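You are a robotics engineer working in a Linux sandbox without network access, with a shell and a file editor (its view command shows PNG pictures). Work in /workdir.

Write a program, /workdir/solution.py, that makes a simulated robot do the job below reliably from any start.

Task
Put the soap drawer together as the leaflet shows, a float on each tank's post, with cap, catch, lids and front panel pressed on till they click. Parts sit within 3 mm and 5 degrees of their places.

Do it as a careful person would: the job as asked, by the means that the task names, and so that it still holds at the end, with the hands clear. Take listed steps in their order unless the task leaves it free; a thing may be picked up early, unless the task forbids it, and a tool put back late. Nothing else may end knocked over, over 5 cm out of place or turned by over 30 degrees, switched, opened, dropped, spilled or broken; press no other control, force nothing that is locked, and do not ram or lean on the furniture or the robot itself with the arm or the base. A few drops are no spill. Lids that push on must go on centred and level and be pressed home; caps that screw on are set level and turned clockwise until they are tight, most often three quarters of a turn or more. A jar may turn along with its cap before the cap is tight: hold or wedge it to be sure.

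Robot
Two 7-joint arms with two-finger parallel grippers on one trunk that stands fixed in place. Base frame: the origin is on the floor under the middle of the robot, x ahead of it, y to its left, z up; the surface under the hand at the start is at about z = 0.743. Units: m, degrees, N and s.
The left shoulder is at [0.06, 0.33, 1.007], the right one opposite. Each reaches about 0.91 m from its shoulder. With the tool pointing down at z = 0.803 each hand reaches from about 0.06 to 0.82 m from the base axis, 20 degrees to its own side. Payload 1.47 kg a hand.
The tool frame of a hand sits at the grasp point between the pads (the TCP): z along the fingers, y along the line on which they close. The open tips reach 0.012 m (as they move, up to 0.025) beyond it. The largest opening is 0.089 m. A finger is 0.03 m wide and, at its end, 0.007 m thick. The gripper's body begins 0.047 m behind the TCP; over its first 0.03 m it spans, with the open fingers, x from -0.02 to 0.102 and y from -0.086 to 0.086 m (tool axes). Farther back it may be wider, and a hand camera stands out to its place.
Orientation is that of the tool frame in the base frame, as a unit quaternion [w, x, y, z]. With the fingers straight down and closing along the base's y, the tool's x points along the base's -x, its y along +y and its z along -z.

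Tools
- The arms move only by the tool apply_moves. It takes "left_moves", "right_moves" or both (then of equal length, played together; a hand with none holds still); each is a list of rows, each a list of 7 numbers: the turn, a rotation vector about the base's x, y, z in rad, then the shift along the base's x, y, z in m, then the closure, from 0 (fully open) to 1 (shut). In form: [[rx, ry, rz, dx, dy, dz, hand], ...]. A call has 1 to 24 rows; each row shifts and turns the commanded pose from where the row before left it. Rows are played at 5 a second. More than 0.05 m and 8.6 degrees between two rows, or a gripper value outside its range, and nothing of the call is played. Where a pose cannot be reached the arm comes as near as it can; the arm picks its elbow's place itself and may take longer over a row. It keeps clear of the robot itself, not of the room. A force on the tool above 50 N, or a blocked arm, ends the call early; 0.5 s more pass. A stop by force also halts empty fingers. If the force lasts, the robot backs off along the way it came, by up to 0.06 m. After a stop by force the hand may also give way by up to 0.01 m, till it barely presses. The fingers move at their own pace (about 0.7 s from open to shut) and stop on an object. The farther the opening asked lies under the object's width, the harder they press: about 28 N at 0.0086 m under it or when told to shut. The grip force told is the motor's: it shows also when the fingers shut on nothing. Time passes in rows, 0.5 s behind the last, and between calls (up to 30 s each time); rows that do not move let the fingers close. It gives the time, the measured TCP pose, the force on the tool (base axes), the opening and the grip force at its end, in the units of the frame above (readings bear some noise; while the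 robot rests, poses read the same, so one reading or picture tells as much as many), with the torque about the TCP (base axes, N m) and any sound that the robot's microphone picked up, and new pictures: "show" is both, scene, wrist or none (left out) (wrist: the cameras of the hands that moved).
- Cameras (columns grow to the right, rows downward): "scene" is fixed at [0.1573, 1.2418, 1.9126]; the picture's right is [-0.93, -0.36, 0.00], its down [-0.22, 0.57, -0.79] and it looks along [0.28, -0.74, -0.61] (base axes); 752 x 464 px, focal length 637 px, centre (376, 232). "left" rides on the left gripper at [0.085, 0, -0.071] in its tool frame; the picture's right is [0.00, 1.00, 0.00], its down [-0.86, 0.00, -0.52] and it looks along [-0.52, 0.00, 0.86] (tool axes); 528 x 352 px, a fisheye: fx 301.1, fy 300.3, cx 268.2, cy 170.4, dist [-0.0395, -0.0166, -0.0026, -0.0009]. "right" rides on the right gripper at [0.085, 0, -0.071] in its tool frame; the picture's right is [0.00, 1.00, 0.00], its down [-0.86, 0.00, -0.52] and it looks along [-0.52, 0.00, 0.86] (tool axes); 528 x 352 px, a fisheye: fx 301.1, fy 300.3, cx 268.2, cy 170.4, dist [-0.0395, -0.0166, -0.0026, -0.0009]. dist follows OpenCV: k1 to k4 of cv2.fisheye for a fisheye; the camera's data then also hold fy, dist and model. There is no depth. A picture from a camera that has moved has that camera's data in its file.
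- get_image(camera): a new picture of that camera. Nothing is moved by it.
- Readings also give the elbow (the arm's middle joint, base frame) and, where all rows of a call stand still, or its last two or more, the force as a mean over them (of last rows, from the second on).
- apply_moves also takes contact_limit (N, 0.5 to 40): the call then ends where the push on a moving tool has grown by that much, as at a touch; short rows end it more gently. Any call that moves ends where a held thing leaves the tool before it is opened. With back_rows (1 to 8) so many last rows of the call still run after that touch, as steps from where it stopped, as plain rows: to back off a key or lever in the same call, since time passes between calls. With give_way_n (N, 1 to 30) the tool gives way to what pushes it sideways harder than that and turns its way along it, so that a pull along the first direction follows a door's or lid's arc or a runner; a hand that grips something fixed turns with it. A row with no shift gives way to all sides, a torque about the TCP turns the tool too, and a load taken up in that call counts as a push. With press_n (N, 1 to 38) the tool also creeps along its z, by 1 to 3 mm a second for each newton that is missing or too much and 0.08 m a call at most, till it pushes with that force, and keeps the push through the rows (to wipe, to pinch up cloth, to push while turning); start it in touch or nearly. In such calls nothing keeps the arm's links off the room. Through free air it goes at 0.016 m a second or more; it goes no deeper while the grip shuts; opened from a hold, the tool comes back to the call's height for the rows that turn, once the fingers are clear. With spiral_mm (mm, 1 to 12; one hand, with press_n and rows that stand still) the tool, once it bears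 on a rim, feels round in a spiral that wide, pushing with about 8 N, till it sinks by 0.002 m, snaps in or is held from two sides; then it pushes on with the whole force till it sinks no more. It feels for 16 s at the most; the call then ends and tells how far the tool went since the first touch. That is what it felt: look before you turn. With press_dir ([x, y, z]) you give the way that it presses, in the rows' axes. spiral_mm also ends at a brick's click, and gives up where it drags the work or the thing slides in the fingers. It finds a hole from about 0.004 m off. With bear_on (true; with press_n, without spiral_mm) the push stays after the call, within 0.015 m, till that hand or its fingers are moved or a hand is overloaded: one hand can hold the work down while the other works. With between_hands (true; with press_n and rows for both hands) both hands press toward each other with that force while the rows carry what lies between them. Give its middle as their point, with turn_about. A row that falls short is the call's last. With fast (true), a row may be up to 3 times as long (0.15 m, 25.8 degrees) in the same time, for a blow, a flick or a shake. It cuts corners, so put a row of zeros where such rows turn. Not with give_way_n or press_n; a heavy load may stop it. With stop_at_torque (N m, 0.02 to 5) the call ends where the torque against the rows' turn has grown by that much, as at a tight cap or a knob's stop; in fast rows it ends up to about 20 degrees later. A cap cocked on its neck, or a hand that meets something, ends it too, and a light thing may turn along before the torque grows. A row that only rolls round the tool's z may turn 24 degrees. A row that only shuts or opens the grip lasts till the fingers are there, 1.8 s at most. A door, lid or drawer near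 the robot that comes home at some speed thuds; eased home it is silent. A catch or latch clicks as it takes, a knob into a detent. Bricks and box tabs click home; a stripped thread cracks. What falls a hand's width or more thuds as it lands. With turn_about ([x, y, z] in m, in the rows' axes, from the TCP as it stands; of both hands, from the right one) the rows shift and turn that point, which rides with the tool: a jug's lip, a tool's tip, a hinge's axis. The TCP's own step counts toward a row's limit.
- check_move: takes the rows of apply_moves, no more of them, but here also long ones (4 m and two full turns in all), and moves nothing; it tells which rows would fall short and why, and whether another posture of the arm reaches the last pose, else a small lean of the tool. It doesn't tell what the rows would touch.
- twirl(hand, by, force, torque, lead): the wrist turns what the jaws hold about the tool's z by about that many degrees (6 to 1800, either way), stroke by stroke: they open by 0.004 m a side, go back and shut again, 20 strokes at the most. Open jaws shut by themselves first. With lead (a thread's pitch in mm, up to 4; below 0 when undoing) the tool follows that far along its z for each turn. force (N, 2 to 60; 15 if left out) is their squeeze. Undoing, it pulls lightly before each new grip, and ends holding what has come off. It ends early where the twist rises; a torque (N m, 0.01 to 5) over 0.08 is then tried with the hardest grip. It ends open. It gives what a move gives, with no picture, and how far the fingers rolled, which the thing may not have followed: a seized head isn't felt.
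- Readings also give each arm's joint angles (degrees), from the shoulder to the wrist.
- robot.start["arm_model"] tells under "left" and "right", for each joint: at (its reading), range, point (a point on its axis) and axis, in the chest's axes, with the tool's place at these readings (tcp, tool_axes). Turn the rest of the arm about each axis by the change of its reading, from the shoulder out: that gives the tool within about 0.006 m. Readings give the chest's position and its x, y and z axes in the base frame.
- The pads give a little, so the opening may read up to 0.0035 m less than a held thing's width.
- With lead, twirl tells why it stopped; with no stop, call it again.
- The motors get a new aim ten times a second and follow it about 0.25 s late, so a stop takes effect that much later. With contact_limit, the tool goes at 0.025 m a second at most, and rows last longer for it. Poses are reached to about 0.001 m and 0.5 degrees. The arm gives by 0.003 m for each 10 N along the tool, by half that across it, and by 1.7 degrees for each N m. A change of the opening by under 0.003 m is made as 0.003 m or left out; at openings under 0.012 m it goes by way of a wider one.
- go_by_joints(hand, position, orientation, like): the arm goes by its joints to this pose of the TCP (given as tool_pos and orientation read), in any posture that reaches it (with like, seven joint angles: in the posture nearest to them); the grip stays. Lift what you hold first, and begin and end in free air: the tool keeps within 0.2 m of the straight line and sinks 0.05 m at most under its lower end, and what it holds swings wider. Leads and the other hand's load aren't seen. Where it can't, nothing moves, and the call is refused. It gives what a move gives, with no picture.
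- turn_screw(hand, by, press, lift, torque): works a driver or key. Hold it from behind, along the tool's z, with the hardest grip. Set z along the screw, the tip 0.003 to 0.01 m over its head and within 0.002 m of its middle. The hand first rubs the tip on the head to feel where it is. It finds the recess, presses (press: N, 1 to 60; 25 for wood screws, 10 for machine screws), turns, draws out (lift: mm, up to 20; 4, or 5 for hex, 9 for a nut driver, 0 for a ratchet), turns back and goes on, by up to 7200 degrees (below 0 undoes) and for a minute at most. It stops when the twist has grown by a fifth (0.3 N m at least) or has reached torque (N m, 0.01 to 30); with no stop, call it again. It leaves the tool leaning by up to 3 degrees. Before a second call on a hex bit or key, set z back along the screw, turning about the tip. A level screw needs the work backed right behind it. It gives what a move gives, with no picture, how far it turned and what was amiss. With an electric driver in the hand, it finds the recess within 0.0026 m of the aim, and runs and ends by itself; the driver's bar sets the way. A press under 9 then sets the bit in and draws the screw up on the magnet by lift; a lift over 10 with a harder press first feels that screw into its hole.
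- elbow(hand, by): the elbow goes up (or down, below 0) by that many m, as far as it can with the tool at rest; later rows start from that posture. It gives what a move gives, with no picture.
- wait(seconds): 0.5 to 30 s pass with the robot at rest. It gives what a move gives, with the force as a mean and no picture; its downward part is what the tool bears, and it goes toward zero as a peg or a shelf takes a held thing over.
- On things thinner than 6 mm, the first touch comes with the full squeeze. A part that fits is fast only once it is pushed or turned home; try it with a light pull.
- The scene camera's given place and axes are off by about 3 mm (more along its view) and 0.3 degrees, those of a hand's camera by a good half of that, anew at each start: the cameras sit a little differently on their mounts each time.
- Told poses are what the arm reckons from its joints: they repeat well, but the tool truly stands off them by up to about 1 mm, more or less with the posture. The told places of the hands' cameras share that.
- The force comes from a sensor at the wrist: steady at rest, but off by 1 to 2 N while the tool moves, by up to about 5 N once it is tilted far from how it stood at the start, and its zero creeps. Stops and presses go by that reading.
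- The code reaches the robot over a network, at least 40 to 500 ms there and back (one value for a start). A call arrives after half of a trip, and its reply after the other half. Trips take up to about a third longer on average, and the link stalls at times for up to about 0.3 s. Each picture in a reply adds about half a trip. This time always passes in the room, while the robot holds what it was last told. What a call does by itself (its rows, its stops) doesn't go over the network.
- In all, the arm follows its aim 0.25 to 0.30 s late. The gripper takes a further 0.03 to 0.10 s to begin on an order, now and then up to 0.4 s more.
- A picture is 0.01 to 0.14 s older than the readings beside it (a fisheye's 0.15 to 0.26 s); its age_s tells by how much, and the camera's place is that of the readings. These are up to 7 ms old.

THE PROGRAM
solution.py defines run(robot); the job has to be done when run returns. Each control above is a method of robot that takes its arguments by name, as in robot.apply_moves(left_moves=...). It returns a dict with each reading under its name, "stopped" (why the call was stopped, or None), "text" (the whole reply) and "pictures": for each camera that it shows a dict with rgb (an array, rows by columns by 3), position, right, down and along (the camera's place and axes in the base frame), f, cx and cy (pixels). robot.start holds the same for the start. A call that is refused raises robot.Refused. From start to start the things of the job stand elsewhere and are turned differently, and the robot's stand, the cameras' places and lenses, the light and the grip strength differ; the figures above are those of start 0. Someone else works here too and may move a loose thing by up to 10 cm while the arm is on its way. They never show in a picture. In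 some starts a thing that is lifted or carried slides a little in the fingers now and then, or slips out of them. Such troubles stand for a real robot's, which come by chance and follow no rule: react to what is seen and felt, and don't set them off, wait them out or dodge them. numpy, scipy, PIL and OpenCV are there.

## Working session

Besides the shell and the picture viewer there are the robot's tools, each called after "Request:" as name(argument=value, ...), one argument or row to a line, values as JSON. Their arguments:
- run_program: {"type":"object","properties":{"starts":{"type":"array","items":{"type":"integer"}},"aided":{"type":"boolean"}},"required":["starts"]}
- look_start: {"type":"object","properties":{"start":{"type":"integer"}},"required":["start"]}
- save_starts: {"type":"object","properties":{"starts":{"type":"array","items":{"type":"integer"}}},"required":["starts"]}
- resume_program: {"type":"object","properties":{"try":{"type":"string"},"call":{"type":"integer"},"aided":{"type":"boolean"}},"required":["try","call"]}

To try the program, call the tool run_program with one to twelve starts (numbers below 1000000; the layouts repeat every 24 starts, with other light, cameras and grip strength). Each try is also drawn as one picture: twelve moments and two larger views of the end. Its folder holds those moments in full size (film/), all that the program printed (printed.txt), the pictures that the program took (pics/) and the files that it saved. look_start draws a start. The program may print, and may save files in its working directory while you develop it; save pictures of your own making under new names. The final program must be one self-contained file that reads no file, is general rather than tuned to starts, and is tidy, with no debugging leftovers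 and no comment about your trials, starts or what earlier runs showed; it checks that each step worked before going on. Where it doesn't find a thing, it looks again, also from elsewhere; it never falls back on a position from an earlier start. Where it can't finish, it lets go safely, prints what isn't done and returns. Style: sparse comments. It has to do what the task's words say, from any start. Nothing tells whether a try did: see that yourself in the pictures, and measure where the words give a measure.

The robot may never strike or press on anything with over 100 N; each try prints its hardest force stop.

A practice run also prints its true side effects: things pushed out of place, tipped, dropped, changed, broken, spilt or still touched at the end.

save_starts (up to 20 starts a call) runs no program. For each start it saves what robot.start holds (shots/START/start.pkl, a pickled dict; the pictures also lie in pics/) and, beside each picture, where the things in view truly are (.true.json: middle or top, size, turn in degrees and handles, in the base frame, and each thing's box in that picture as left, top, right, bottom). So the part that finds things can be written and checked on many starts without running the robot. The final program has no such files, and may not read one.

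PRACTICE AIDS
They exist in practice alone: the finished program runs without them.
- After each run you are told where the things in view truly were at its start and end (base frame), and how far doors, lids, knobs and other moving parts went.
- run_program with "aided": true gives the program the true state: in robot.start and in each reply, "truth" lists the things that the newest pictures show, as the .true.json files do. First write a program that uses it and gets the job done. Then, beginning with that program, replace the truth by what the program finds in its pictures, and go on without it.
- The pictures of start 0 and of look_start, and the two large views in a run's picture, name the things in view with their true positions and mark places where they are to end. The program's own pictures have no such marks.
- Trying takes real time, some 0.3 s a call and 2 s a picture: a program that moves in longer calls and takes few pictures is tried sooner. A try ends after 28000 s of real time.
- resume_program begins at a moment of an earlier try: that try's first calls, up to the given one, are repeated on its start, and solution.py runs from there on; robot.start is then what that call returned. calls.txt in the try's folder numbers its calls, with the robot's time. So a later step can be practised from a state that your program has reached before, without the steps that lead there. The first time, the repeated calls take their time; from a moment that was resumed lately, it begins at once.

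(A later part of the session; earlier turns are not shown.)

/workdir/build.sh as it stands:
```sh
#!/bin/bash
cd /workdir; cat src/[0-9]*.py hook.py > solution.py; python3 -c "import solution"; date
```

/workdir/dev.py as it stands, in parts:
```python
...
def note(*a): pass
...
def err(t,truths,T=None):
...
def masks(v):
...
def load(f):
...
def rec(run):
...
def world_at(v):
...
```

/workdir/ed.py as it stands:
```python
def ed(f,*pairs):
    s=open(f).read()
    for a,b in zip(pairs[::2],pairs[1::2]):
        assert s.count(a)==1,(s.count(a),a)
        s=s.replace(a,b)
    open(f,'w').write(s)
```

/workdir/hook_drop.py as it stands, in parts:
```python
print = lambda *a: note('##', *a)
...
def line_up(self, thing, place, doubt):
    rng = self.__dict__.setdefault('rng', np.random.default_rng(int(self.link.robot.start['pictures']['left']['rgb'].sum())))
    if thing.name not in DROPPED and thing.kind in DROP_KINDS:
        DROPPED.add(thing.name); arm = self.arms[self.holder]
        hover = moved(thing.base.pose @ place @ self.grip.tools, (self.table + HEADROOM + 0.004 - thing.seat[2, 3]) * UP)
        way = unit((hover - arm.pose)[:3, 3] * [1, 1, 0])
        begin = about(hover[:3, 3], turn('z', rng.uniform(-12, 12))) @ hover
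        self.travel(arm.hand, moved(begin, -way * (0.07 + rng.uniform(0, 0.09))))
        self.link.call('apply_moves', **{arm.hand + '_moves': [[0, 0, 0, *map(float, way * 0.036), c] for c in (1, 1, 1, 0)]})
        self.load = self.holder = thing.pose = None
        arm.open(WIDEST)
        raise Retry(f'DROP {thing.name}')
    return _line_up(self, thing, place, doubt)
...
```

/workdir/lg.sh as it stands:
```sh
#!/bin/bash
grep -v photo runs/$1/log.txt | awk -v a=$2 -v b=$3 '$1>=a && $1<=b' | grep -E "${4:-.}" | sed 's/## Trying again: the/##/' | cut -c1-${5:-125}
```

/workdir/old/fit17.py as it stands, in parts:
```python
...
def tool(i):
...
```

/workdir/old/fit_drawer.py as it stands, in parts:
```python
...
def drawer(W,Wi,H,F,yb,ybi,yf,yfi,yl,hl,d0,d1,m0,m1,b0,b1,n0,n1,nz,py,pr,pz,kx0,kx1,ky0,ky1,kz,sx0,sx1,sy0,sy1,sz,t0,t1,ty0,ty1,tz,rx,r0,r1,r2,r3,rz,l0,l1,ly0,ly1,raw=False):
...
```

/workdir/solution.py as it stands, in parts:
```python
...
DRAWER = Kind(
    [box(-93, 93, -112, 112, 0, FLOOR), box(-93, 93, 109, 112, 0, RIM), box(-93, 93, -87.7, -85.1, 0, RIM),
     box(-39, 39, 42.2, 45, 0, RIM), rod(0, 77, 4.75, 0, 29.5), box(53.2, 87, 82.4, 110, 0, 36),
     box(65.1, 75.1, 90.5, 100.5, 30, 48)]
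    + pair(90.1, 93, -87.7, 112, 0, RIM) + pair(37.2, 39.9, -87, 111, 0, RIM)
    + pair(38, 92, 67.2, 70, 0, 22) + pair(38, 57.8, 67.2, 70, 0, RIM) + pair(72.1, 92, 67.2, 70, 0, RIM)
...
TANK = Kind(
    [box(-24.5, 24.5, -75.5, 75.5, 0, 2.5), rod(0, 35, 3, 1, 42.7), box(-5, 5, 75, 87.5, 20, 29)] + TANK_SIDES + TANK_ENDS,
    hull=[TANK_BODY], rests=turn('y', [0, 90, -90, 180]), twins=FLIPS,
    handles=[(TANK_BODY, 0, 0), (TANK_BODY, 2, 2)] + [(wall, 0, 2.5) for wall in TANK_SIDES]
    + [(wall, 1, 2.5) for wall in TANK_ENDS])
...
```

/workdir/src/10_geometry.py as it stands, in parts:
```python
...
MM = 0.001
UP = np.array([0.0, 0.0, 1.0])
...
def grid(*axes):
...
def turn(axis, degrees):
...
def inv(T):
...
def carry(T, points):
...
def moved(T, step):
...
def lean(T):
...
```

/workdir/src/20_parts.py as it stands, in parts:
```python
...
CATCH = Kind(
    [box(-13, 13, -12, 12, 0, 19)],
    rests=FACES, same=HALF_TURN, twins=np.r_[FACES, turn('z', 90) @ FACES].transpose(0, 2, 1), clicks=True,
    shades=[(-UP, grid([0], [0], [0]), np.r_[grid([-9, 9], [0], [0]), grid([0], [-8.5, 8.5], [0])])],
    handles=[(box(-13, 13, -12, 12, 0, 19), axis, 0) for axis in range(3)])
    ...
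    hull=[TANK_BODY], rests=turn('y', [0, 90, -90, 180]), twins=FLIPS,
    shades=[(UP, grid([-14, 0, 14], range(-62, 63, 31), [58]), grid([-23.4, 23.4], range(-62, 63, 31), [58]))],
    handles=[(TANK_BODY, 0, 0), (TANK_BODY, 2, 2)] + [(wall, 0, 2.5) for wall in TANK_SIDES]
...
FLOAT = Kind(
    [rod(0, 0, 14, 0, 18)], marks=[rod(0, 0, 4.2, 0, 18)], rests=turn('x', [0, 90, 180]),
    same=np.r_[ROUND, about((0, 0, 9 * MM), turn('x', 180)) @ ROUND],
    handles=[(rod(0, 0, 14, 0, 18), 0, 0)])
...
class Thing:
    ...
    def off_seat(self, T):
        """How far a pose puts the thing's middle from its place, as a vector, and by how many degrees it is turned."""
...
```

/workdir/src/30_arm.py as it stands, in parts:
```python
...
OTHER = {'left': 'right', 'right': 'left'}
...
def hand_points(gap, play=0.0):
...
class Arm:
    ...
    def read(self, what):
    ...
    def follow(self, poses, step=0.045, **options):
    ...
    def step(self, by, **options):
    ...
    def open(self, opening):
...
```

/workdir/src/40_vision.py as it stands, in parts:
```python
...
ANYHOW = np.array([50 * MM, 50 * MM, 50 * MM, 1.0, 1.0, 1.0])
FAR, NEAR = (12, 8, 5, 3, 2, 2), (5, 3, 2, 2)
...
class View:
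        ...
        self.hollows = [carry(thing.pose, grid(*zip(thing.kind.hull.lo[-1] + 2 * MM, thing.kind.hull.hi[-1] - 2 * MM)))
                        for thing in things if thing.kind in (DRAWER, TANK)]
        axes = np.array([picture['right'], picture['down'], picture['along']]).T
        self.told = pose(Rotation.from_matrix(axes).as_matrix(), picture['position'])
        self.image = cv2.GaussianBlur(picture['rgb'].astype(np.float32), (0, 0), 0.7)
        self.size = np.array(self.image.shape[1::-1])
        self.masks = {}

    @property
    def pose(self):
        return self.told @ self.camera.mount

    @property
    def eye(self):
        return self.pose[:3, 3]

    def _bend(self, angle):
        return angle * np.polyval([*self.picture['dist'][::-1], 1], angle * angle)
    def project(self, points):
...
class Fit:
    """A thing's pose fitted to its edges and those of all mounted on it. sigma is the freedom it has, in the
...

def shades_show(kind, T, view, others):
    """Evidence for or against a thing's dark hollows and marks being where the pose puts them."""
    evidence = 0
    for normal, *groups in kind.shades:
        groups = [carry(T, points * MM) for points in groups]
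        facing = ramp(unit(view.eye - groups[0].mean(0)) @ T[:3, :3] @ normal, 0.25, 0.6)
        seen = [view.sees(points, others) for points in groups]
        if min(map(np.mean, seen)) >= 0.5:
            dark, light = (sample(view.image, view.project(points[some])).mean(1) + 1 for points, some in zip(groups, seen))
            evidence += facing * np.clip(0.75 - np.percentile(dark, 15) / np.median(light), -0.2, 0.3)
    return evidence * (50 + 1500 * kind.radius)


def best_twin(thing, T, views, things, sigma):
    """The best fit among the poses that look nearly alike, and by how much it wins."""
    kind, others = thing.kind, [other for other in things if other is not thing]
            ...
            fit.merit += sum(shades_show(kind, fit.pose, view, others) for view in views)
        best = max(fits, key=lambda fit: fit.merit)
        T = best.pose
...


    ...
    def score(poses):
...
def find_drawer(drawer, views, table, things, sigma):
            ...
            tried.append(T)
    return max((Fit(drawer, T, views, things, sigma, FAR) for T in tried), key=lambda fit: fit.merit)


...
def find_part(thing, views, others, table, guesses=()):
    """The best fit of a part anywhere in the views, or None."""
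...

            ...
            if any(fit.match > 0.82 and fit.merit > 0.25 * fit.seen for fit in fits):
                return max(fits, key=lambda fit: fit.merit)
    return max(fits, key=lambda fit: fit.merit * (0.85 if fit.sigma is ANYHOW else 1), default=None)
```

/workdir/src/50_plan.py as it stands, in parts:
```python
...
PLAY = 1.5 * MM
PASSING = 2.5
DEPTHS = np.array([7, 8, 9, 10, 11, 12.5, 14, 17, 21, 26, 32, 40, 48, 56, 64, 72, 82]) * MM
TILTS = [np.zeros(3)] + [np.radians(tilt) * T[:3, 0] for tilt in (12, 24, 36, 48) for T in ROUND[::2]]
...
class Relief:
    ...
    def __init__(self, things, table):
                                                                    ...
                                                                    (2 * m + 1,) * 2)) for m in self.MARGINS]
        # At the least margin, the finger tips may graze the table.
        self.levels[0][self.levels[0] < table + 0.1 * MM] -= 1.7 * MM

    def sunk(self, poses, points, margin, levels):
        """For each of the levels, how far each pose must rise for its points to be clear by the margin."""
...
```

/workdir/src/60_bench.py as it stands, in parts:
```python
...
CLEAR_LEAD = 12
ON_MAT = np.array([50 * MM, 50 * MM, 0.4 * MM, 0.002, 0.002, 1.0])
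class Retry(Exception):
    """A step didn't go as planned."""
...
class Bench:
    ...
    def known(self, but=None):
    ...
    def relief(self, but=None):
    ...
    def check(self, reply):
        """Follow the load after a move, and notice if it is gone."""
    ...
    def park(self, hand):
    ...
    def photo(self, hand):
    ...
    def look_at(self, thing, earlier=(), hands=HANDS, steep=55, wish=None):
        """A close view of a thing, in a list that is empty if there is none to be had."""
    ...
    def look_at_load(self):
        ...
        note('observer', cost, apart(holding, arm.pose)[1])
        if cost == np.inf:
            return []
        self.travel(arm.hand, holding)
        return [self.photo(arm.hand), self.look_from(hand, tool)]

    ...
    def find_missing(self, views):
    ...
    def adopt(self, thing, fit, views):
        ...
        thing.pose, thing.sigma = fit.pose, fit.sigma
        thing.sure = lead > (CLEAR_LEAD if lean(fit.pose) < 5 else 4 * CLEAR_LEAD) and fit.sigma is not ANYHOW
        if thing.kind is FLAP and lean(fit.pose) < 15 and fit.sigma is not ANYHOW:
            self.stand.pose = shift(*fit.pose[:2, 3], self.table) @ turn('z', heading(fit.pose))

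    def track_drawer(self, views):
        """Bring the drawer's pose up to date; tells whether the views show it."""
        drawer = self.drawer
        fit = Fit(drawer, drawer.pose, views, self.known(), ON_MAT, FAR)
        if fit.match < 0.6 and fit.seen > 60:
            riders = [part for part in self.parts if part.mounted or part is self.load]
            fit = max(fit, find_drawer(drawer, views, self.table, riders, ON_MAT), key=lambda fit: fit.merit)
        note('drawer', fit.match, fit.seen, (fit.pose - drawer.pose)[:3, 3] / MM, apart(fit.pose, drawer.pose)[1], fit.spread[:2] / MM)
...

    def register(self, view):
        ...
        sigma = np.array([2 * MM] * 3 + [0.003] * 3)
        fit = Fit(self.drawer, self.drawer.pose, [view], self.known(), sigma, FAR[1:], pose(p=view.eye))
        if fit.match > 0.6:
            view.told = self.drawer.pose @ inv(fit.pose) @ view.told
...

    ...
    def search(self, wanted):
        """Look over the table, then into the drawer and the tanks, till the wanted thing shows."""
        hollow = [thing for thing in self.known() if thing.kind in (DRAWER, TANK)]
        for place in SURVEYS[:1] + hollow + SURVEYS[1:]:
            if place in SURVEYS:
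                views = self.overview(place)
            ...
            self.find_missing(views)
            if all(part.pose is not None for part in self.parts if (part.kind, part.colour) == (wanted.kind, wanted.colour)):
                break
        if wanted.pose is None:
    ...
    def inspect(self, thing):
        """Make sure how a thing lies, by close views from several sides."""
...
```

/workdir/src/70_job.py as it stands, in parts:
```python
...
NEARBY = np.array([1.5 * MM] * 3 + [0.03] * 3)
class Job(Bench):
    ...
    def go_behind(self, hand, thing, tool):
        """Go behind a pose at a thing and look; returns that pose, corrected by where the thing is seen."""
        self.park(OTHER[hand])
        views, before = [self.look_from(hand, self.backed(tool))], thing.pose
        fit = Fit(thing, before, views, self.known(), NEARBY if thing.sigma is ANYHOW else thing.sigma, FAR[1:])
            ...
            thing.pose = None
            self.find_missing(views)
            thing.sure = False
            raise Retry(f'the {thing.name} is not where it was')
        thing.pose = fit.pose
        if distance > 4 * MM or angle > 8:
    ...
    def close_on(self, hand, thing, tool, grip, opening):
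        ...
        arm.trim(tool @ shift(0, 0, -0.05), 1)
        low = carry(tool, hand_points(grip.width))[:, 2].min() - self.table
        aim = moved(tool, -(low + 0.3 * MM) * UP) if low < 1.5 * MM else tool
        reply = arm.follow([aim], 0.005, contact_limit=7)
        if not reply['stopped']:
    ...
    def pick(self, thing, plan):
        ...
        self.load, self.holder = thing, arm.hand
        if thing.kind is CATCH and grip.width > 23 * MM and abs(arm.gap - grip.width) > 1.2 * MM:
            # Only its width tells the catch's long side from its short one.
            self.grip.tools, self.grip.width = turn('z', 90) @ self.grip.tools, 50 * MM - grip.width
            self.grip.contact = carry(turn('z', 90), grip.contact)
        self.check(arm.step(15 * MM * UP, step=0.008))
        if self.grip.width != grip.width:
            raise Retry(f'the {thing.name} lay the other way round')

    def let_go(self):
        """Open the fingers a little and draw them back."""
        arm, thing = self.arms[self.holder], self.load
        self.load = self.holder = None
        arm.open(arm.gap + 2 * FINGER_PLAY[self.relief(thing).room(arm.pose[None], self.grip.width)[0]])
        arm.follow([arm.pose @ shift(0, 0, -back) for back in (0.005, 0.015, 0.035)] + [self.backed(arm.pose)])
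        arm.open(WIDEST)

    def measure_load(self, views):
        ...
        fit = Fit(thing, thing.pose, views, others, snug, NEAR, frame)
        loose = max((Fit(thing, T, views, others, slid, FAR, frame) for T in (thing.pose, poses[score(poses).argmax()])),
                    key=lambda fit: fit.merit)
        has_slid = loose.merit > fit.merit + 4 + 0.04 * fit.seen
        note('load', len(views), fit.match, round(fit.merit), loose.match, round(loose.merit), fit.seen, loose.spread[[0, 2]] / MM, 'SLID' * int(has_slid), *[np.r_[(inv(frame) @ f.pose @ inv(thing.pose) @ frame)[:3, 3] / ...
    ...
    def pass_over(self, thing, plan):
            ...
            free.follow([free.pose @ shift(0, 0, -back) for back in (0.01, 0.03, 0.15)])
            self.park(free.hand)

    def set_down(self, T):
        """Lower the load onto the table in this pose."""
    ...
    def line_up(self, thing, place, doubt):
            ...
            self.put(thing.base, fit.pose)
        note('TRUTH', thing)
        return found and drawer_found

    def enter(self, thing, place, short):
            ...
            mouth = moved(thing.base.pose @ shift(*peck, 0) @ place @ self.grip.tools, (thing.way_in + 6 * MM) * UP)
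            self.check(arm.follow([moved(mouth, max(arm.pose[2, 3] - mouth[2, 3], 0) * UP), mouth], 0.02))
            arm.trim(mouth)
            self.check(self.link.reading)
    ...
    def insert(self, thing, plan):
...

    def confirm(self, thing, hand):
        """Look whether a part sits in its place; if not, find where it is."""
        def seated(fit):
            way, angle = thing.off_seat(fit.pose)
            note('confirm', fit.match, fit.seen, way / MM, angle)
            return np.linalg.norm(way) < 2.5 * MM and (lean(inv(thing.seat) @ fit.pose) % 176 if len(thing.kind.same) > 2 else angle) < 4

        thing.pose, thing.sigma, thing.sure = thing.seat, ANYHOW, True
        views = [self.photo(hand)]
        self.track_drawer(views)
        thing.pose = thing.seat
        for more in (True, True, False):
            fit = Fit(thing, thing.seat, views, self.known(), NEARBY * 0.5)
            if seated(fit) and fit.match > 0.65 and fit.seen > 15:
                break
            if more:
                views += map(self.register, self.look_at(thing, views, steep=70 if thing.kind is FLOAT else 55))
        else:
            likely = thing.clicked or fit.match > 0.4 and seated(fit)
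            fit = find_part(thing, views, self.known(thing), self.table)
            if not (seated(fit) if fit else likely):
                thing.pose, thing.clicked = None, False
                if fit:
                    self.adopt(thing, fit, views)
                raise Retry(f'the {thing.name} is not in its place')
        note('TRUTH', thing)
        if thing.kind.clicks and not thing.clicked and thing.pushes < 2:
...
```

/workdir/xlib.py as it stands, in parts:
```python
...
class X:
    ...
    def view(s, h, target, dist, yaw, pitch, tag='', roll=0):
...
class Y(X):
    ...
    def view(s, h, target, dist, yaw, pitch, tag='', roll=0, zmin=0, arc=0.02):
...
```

```bash
cd /workdir && python3 - <<'E'
from ed import ed
ed('src/20_parts.py',
'''grid([-23.4, 23.4], range(-62, 63, 31), [58]))],''','''grid([-23.4, 23.4], range(-62, 63, 31), [58])),
            (UP, grid([0], [-35], [42.7]), grid([0], [35], [42.7]))],''')
ed('src/50_plan.py',
'''        # At the least margin, the finger tips may graze the table.
        self.levels[0][self.levels[0] < table + 0.1 * MM] -= 1.7 * MM
''','''        # At the least margin, the finger tips may graze the table and the drawer's floor.
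        self.levels[0][self.levels[0] < table + 8 * MM] -= GRAZE
''',
'''PASSING = 2.5
''','''GRAZE = 1.7 * MM
PASSING = 2.5
''')
ed('src/60_bench.py',
'''        fit = Fit(drawer, drawer.pose, views, self.known(), ON_MAT, FAR)
        if fit.match < 0.6 and fit.seen > 60:''','''        fit = best_of(Fit(drawer, drawer.pose, views, self.known(), ON_MAT, reaches) for reaches in (NEAR[1:], FAR))
        if fit.match < 0.6 and fit.seen > 60:''',
"fit = max(fit, find_drawer(drawer, views, self.table, riders, ON_MAT), key=lambda fit: fit.merit)",
"fit = best_of([fit, find_drawer(drawer, views, self.table, riders, ON_MAT)])",
'''        fit = Fit(self.drawer, self.drawer.pose, [view], self.known(), sigma, FAR[1:], pose(p=view.eye))
''','''        fit = best_of(Fit(self.drawer, self.drawer.pose, [view], self.known(), sigma, reaches, pose(p=view.eye))
                      for reaches in (NEAR[1:], FAR[1:]))
''')
ed('src/40_vision.py',
'def shades_show','''def best_of(fits):
    return max(fits, key=lambda fit: fit.merit)


def shades_show''',
'best = max(fits, key=lambda fit: fit.merit)','best = best_of(fits)',
'return max((Fit(drawer, T, views, things, sigma, FAR) for T in tried), key=lambda fit: fit.merit)','return best_of(Fit(drawer, T, views, things, sigma, FAR) for T in tried)',
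'                return max(fits, key=lambda fit: fit.merit)','                return best_of(fits)')
ed('src/70_job.py',
'''        low = carry(tool, hand_points(grip.width))[:, 2].min() - self.table
        aim = moved(tool, -(low + 0.3 * MM) * UP) if low < 1.5 * MM else tool
''','''        points = hand_points(grip.width)
        low = -self.relief(thing).sunk(tool[None], points, 0, [0]).item() - GRAZE
        grazing = low < 1.5 * MM and carry(tool, points)[:, 2].min() < self.table + 9 * MM
        aim = moved(tool, -(low + 0.3 * MM) * UP) if grazing else tool
''',
'''        if thing.kind is CATCH and grip.width > 23 * MM and abs(arm.gap - grip.width) > 1.2 * MM:
            # Only its width tells the catch's long side from its short one.
            self.grip.tools, self.grip.width = turn('z', 90) @ self.grip.tools, 50 * MM - grip.width
            self.grip.contact = carry(turn('z', 90), grip.contact)
        self.check(arm.step(15 * MM * UP, step=0.008))
        if self.grip.width != grip.width:
            raise Retry(f'the {thing.name} lay the other way round')
''','''        self.check(arm.step(15 * MM * UP, step=0.008))
        self.check_width()

    def check_width(self):
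        """Only the width between the pads surely tells the catch's long side from its short one."""
        grip = self.grip
        if self.load.kind is CATCH and grip.width > 23 * MM and abs(self.arms[self.holder].gap - 50 * MM + grip.width) < 0.8 * MM:
            grip.tools, grip.contact = turn('z', 90) @ grip.tools, carry(turn('z', 90), grip.contact)
            grip.width = 50 * MM - grip.width
            self.check(self.link.reading)
            raise Retry(f'the {self.load.name} lay the other way round')
''',
'''            self.park(free.hand)
''','''            self.park(free.hand)
        self.check_width()
''',
'''        loose = max((Fit(thing, T, views, others, slid, FAR, frame) for T in (thing.pose, poses[score(poses).argmax()])),
                    key=lambda fit: fit.merit)
''','''        loose = best_of(Fit(thing, T, views, others, slid, FAR, frame) for T in (thing.pose, poses[score(poses).argmax()]))
''',
'''            self.check(arm.follow([moved(mouth, max(arm.pose[2, 3] - mouth[2, 3], 0) * UP), mouth], 0.02))
''','''            above = max(arm.pose[2, 3] - mouth[2, 3], 0)
            if above and self.check(arm.follow([moved(mouth, above * UP), mouth], 0.02, contact_limit=10))['stopped']:
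                return False
''',
'''        if cost == np.inf:
            raise Retry(f'the fingers cannot''','''        if cost == np.inf:
            thing.pose = None
            raise Retry(f'the fingers cannot''')
s=open('src/70_job.py').read()
a=s.index('    def confirm'); b=s.index("        note('TRUTH', thing)\n        if thing.kind.clicks and not")
s=s[:a]+'''    def confirm(self, thing, hand):
        """Look whether a part sits in its place, the right way round; if not, find where it is."""
        thing.pose, thing.sigma, thing.sure = thing.seat, ANYHOW, True
        views = [self.photo(hand)]
        self.track_drawer(views)
        thing.pose = thing.seat
        for more in (True, True, False):
            if thing.kind is CATCH:
                fit, lead = Fit(thing, thing.seat, views, self.known(), NEARBY / 2), np.inf
            else:
                fit, lead = best_twin(thing, thing.seat, views, self.known(), NEARBY / 2)
            note('confirm', fit.match, fit.seen, thing.off_seat(fit.pose)[0] / MM, thing.off_seat(fit.pose)[1], lead)
            if thing.seated(fit.pose) and fit.match > 0.65 and fit.seen > 15 and lead > CLEAR_LEAD:
                break
            if more:
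                views += map(self.register, self.look_at(thing, views, steep=70 if thing.kind is FLOAT else 55))
        else:
            likely, thing.pose = thing.clicked or fit.match > 0.4 and thing.seated(fit.pose), None
            fit = find_part(thing, views, self.known(), self.table, [Fit(thing, fit.pose, views, self.known(), ANYHOW, FAR)])
            if fit:
                self.adopt(thing, fit, views)
            if not (thing.seated(thing.pose) if fit else likely):
                thing.clicked = False
                raise Retry(f'the {thing.name} is not in its place')
            thing.pose = thing.seat
'''+s[b:]
open('src/70_job.py','w').write(s)
ed('src/20_parts.py',
'''    @property
    def height(self):''','''    def seated(self, T):
        way, angle = self.off_seat(T)
        return np.linalg.norm(way) < 2.5 * MM and (lean(inv(self.seat) @ T) % 176 if len(self.kind.same) > 2 else angle) < 4

    @property
    def height(self):''')
E
grep -h -A1 'behind release catch' runs/01[012]*/log.txt | grep gap | awk '{print $3,$4}' | sort | uniq -c | sort -k3,3n -k2,2n | awk '{printf "%s/%s x%s; ",$2,$3,$1}'; grep -n 'passed its limit\|blocked' runs/012_start27/log.txt runs/012_start31/log.txt | head -4; ./lg.sh 012_start31 400 430 | head -20
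```

```text
20.00/19.00 x1; 0.00/24.00 x1; 23.90/24.00 x4; 24.00/24.00 x7; 24.10/24.00 x4; 0.00/26.00 x4; 25.80/26.00 x4; 25.90/26.00 x7; 26.00/26.00 x10; 26.10/26.00 x8; runs/012_start27/log.txt:304:555    > the force on the tool passed its limit at 53 N (the readings 
runs/012_start27/log.txt:320:573    > the force on the tool passed its limit at 57 N (the readings 
runs/012_start27/log.txt:354:627    > the force on the tool passed its limit at 59 N (the readings 
runs/012_start27/log.txt:370:645    > the force on the tool passed its limit at 63 N (the readings 
409 drawer 0.94 1485 [0.1 -0.1 0.2] 0.06 [0.1 0.1]
415 drawer 0.91 20 [-0.5 -0.8 0] 0.11 [0.5 1.3]
419 drawer 0.91 20 [-0.5 -0.8 0] 0.11 [0.5 1.3]
423 drawer 0.91 20 [-0.5 -0.8 0] 0.11 [0.5 1.3]
423 drag [0.0 0 0]
423 ## fingers cannot get at the blue tank.
423 drag [0.0 0 0]
423 ## fingers cannot get at the blue tank.
423 drag [0.0 0 0]
423 ## fingers cannot get at the blue tank.
423 drag [0.0 0 0]
423 ## fingers cannot get at the blue tank.
423 drag [0.0 0 0]
423 ## fingers cannot get at the blue tank.
423 drag [0.0 0 0]
423 ## fingers cannot get at the blue tank.
423 drag [0.0 0 0]
423 ## fingers cannot get at the blue tank.
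423 drag [0.0 0 0]
423 ## fingers cannot get at the blue tank.
```

```bash
cd /workdir && python3 - <<'E'
from ed import ed
ed('src/70_job.py',
'''        self.park(OTHER[hand])
        views, before = [self.look_from''','''        thing.sure = False
        self.park(OTHER[hand])
        views, before = [self.look_from''',
'''            self.find_missing(views)
            thing.sure = False
            raise Retry(f'the {thing.name} is not where it was')''','''            self.find_missing(views)
            raise Retry(f'the {thing.name} is not where it was')''')
E
grep -h 'float.*nowhere\|float.*not where it was seen' runs/012*/log.txt | wc -l; grep 'float.*nowhere\|float.*not where it was seen' runs/012*/log.txt | awk -F: '!s[$1]++ || s[$1]==3' | cut -c1-120; grep -h -B1 -A0 'TRUTH' runs/011*/log.txt | grep confirm | awk '$3<0.8' | head -20
```

```text
25
runs/012_start28/log.txt:574 ## Trying again: the float of the pink tank is nowhere in sight.
runs/012_start28/log.txt:676 ## Trying again: the float of the pink tank is not where it was seen.
runs/012_start34/log.txt:479 ## Trying again: the float of the blue tank is not where it was seen.
runs/012_start34/log.txt:515 ## Trying again: the float of the blue tank is not where it was seen.
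runs/012_start37/log.txt:685 ## Trying again: the float of the pink tank is not where it was seen.
runs/012_start37/log.txt:725 ## Trying again: the float of the pink tank is not where it was seen.
runs/012_start39/log.txt:589 ## Trying again: the float of the pink tank is not where it was seen.
runs/012_start41/log.txt:545 ## Trying again: the float of the blue tank is not where it was seen.
170 confirm 0.69 337 [-0.1 0.6 0.3] 0.39
101 confirm 0.76 104 [0.0 0 -0.1] 0.37
171 confirm 0.67 99 [0.2 -0.3 1.0] 0.11
 73 confirm 0.76 77 [1.1 0.4 1.1] 0.54
240 confirm 0.78 130 [-0.5 -0.8 -0.4] 0.31
290 confirm 0.66 109 [-0.2 0.4 0] 0.75
 83 confirm 0.67 76 [-0.7 0.6 0.4] 0.25
115 confirm 0.73 103 [1.1 -0.2 0] 0.49
115 confirm 0.78 54 [-0.8 -0.2 0] 0.22
141 confirm 0.74 95 [-0.1 -0.1 -0.1] 0.08
236 confirm 0.78 19 [-0.4 0.7 0.6] 0.03
238 confirm 0.75 93 [0.1 -0.4 1.1] 0.06
```

```bash
cd /workdir && cat > /tmp/s.py <<'E'
import sys; sys.path.insert(0,'/workdir')
from dev import *
rows=[]
for r,c,name in (('012_start28',676,'pink'),('012_start34',479,'blue'),('012_start37',685,'pink'),('012_start39',589,'pink'),('012_start41',545,'blue')):
    V=[v for v in rec(r) if v.picture['call']<=c][-2:]; b=world_at(V[1]); t=b.by[f'float of the {name} tank']; row=[]
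    tr=[u for v in V for u in v.picture['truth']]
    print(r,err(t,tr),[(carry(inv(b.drawer.pose),np.array(u['centre']))*1000).round().tolist() for u in tr if 'float' in u['name']][:2])
    c0=t.centre; g=Fit(t,t.pose,V,b.known(),ANYHOW,FAR); t.pose=None; f=find_part(t,V,b.known(),b.table,[g])
    print('  guess',round(g.match,2),g.seen,'found',f and (round(f.match,2),f.seen,err(t,tr,f.pose)))
    for v in V:
        u=tuple(map(float,v.project(c0)))
        row+=[cv2.resize(cv2.getRectSubPix(im,(100,100),u),None,fx=2,fy=2) for im in (np.ascontiguousarray(v.picture['rgb'][...,::-1]),masks(v))]
    rows.append(np.vstack(row))
cv2.imwrite('v/a.png',np.hstack(rows))
E
python3 /tmp/s.py
```

```text
012_start28 [-194.8  755.    94. ] 0.0 tilt 90/0 [[-66.0, 27.0, 15.0], [1072.0, -55.0, -725.0]]
  guess 0.02 122 found None
012_start34 [-2.7 -3.9  8.6] 0.0 tilt 106/90 [[-73.0, 2.0, 22.0], [-11.0, -424.0, 4.0]]
  guess 0.3 115 found None
012_start37 [1.  0.5 0.6] -0.0 tilt 179/0 [[-66.0, 42.0, 17.0], [62.0, 9.0, 17.0]]
  guess 0.79 137 found (np.float64(0.79), np.int64(137), '[-1.6  0.8 -1.1] -0.0 tilt 179/0')
012_start39 [-2.9 -0.3  1.1] 0.0 tilt 83/90 [[-65.0, 29.0, 17.0], [61.0, 50.0, 22.0]]
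  guess 0.63 150 found (np.float64(0.83), np.int64(131), '[ 0.2  1.5 -0.8] -0.0 tilt 87/90')
012_start41 [105.4 -63.3 -11.4] 0.0 tilt 180/0 [[-65.0, 43.0, 18.0], [337.0, -92.0, 7.0]]
  guess 0.05 138 found None
```

View /workdir/v/a.png

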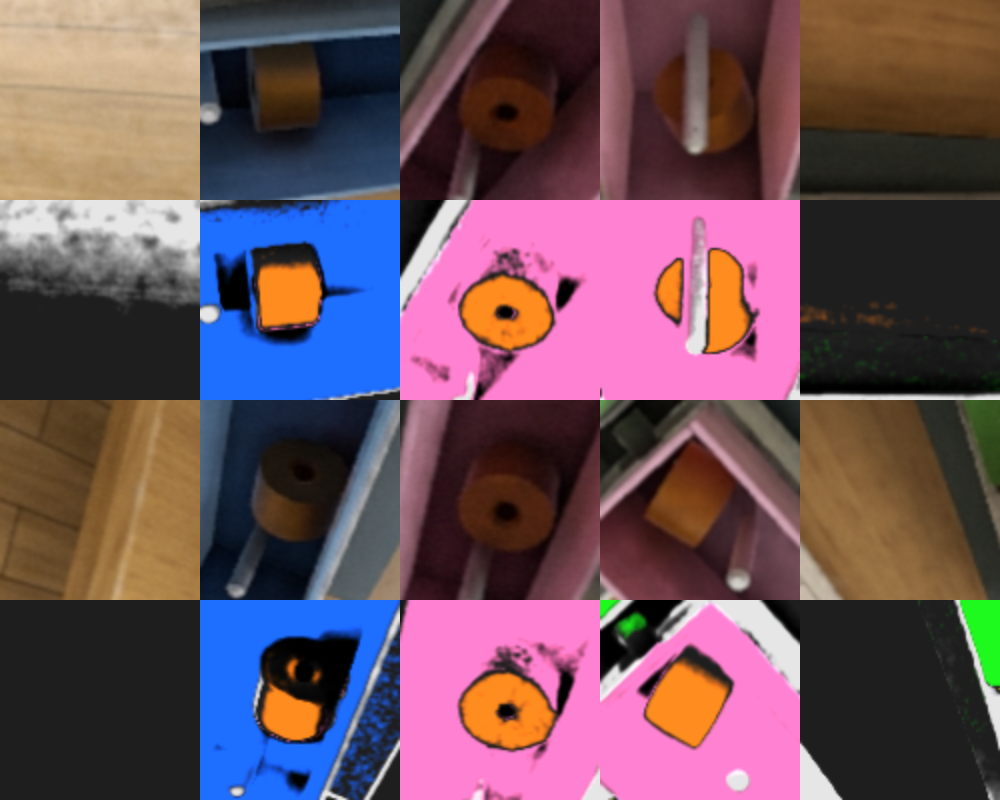

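```bash
cd /workdir && python3 - <<'E'
from ed import ed
ed('src/60_bench.py',
'''        thing.sure = lead > (CLEAR_LEAD if lean(fit.pose) < 5 else 4 * CLEAR_LEAD) and fit.sigma is not ANYHOW
''','''        thing.sure = fit.match > 0.85 and lead > CLEAR_LEAD * (1 if lean(fit.pose) < 5 else 4) and fit.sigma is not ANYHOW
''',
'''        hollow = [thing for thing in self.known() if thing.kind in (DRAWER, TANK)]
''','''        hollow = [thing for thing in self.known() if thing.kind in (DRAWER, TANK)]
        alike = [part for part in self.parts if (part.kind, part.colour) == (wanted.kind, wanted.colour) and not part.mounted]
''',
'''            if all(part.pose is not None for part in self.parts if (part.kind, part.colour) == (wanted.kind, wanted.colour)):
''','''            for part in alike:
                if part.pose is not None and not part.sure:
                    with contextlib.suppress(Retry):
                        self.inspect(part)
            if all(part.pose is not None for part in alike):
''')
ed('hook_drop.py','rng.uniform(0, 0.09)','rng.uniform(0, 0.2)')
E
./build.sh && cat hook_drop.py >> solution.py && python3 -c "import solution" && python3 t_find.py '010*' | cut -c1-200; cat drops.py
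```

```text
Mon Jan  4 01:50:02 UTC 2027
010_start0 0.83? 0.96? 0.95 0.97 0.98 0.97 0.97 0.99 0.99 0.99 5
010_start1 0.95 0.97 0.97 0.97 0.98 0.97 0.97 0.99 0.99 0.99 5
010_start10 0.99 0.98 0.97 0.95 0.97 0.96 0.98 0.99 0.99 0.98 5
010_start11 0.99 0.98 0.98 0.97 0.99 0.98 0.96 0.99 0.99 0.99 5
010_start14 0.97 0.94 0.95 BAD powder flap [ 1.4 -3.2 -1.2] -1.6 tilt 6/3 0.95 0.97 0.95 0.97 0.99 0.98 0.96? 5
010_start16 0.84? 0.96 0.97 0.92 0.98 0.97 0.95? 0.99 0.99 0.98 5
010_start2 0.99 0.97 0.97 0.98 0.99 0.98 0.98 0.99 0.98 0.99 5
010_start20 0.93 0.97 0.98 0.97 0.99 0.98 0.97 0.99 0.99 0.99 5
010_start21 0.98 0.96 0.96 0.95 0.99 0.97 0.96 0.99 0.98 0.98 5
010_start23 0.95 0.95? BAD release catch [-0.4  1.  -2. ] -84.9 tilt 0/0 0.96 0.95 0.98 0.98 0.97 0.98 0.98 0.97? 5
010_start7 0.99 0.96 0.97 0.96 0.99 0.96 0.96 0.99 0.99 0.98 5
010_start9 0.99 0.95 0.98 0.98 1.00 0.96 0.97 0.99 0.99 0.99 5
from dev import *
import re
AB=[('nowhere','N'),('not where it was seen','s'),('not where it was','w'),('shifted','h'),('missed','m'),('met something','M'),('slipped','S'),('did not go in','G'),('not in its place','P'),('not clicked','C'),('cannot get','X'),('get through','T'),('out of reach','R'),('other way','o'),('does not sit','H')]
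for d in sorted(glob.glob(f'runs/{sys.argv[1]}_start*')):
    L=open(d+'/log.txt').read().split('\n'); P,_=pickle.load(open(d+'/rec.pkl','rb')); print(d[5:]); cur=None; rows=[]
    for l in L:
        m=re.match(r' *(\d+) ## Trying again: DROP (.*)\.',l)
        if m:
            c,name=int(m[1]),m[2]; D=[p for p in P if p['call']<=c][-1]['poses']['drawer']; cur=name
            old=[u['centre'] for p in P if p['call']<=c for u in p['truth'] or [] if u['name']==TRUE[name]]
            cand=[u for p in P if c<p['call']<c+40 for u in p['truth'] or [] if u['name']==TRUE[name] and all(np.linalg.norm(np.subtract(u['centre'],o))>0.004 for o in old)]
            rows.append(f" {c} {name[:13]} "+(f"{(carry(inv(D),np.array(cand[0]['centre']))*1000).round().astype(int).tolist()} t{cand[0]['tilt']} " if cand else 'unseen '))
        elif cur:
            if 'PLAN' in l and cur not in l: cur=None
            elif 'PLAN' in l: rows[-1]+='p'
            elif ' drag ' in l: rows[-1]+='d'
            elif 'CRASH' in l: rows[-1]+=' CRASH '+l[-130:]
            elif 'FAILED' in l: rows[-1]+=' FAILED'; cur=None
            elif 'Trying' in l: rows[-1]+=next((b for a,b in AB if a in l),'?')
    ok=[r for r in rows if 'FAILED' not in r and len(r.split()[-1])<=int(sys.argv[2])]
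    print('\n'.join(r for r in rows if r not in ok),f'(+{len(ok)} ok)')
```

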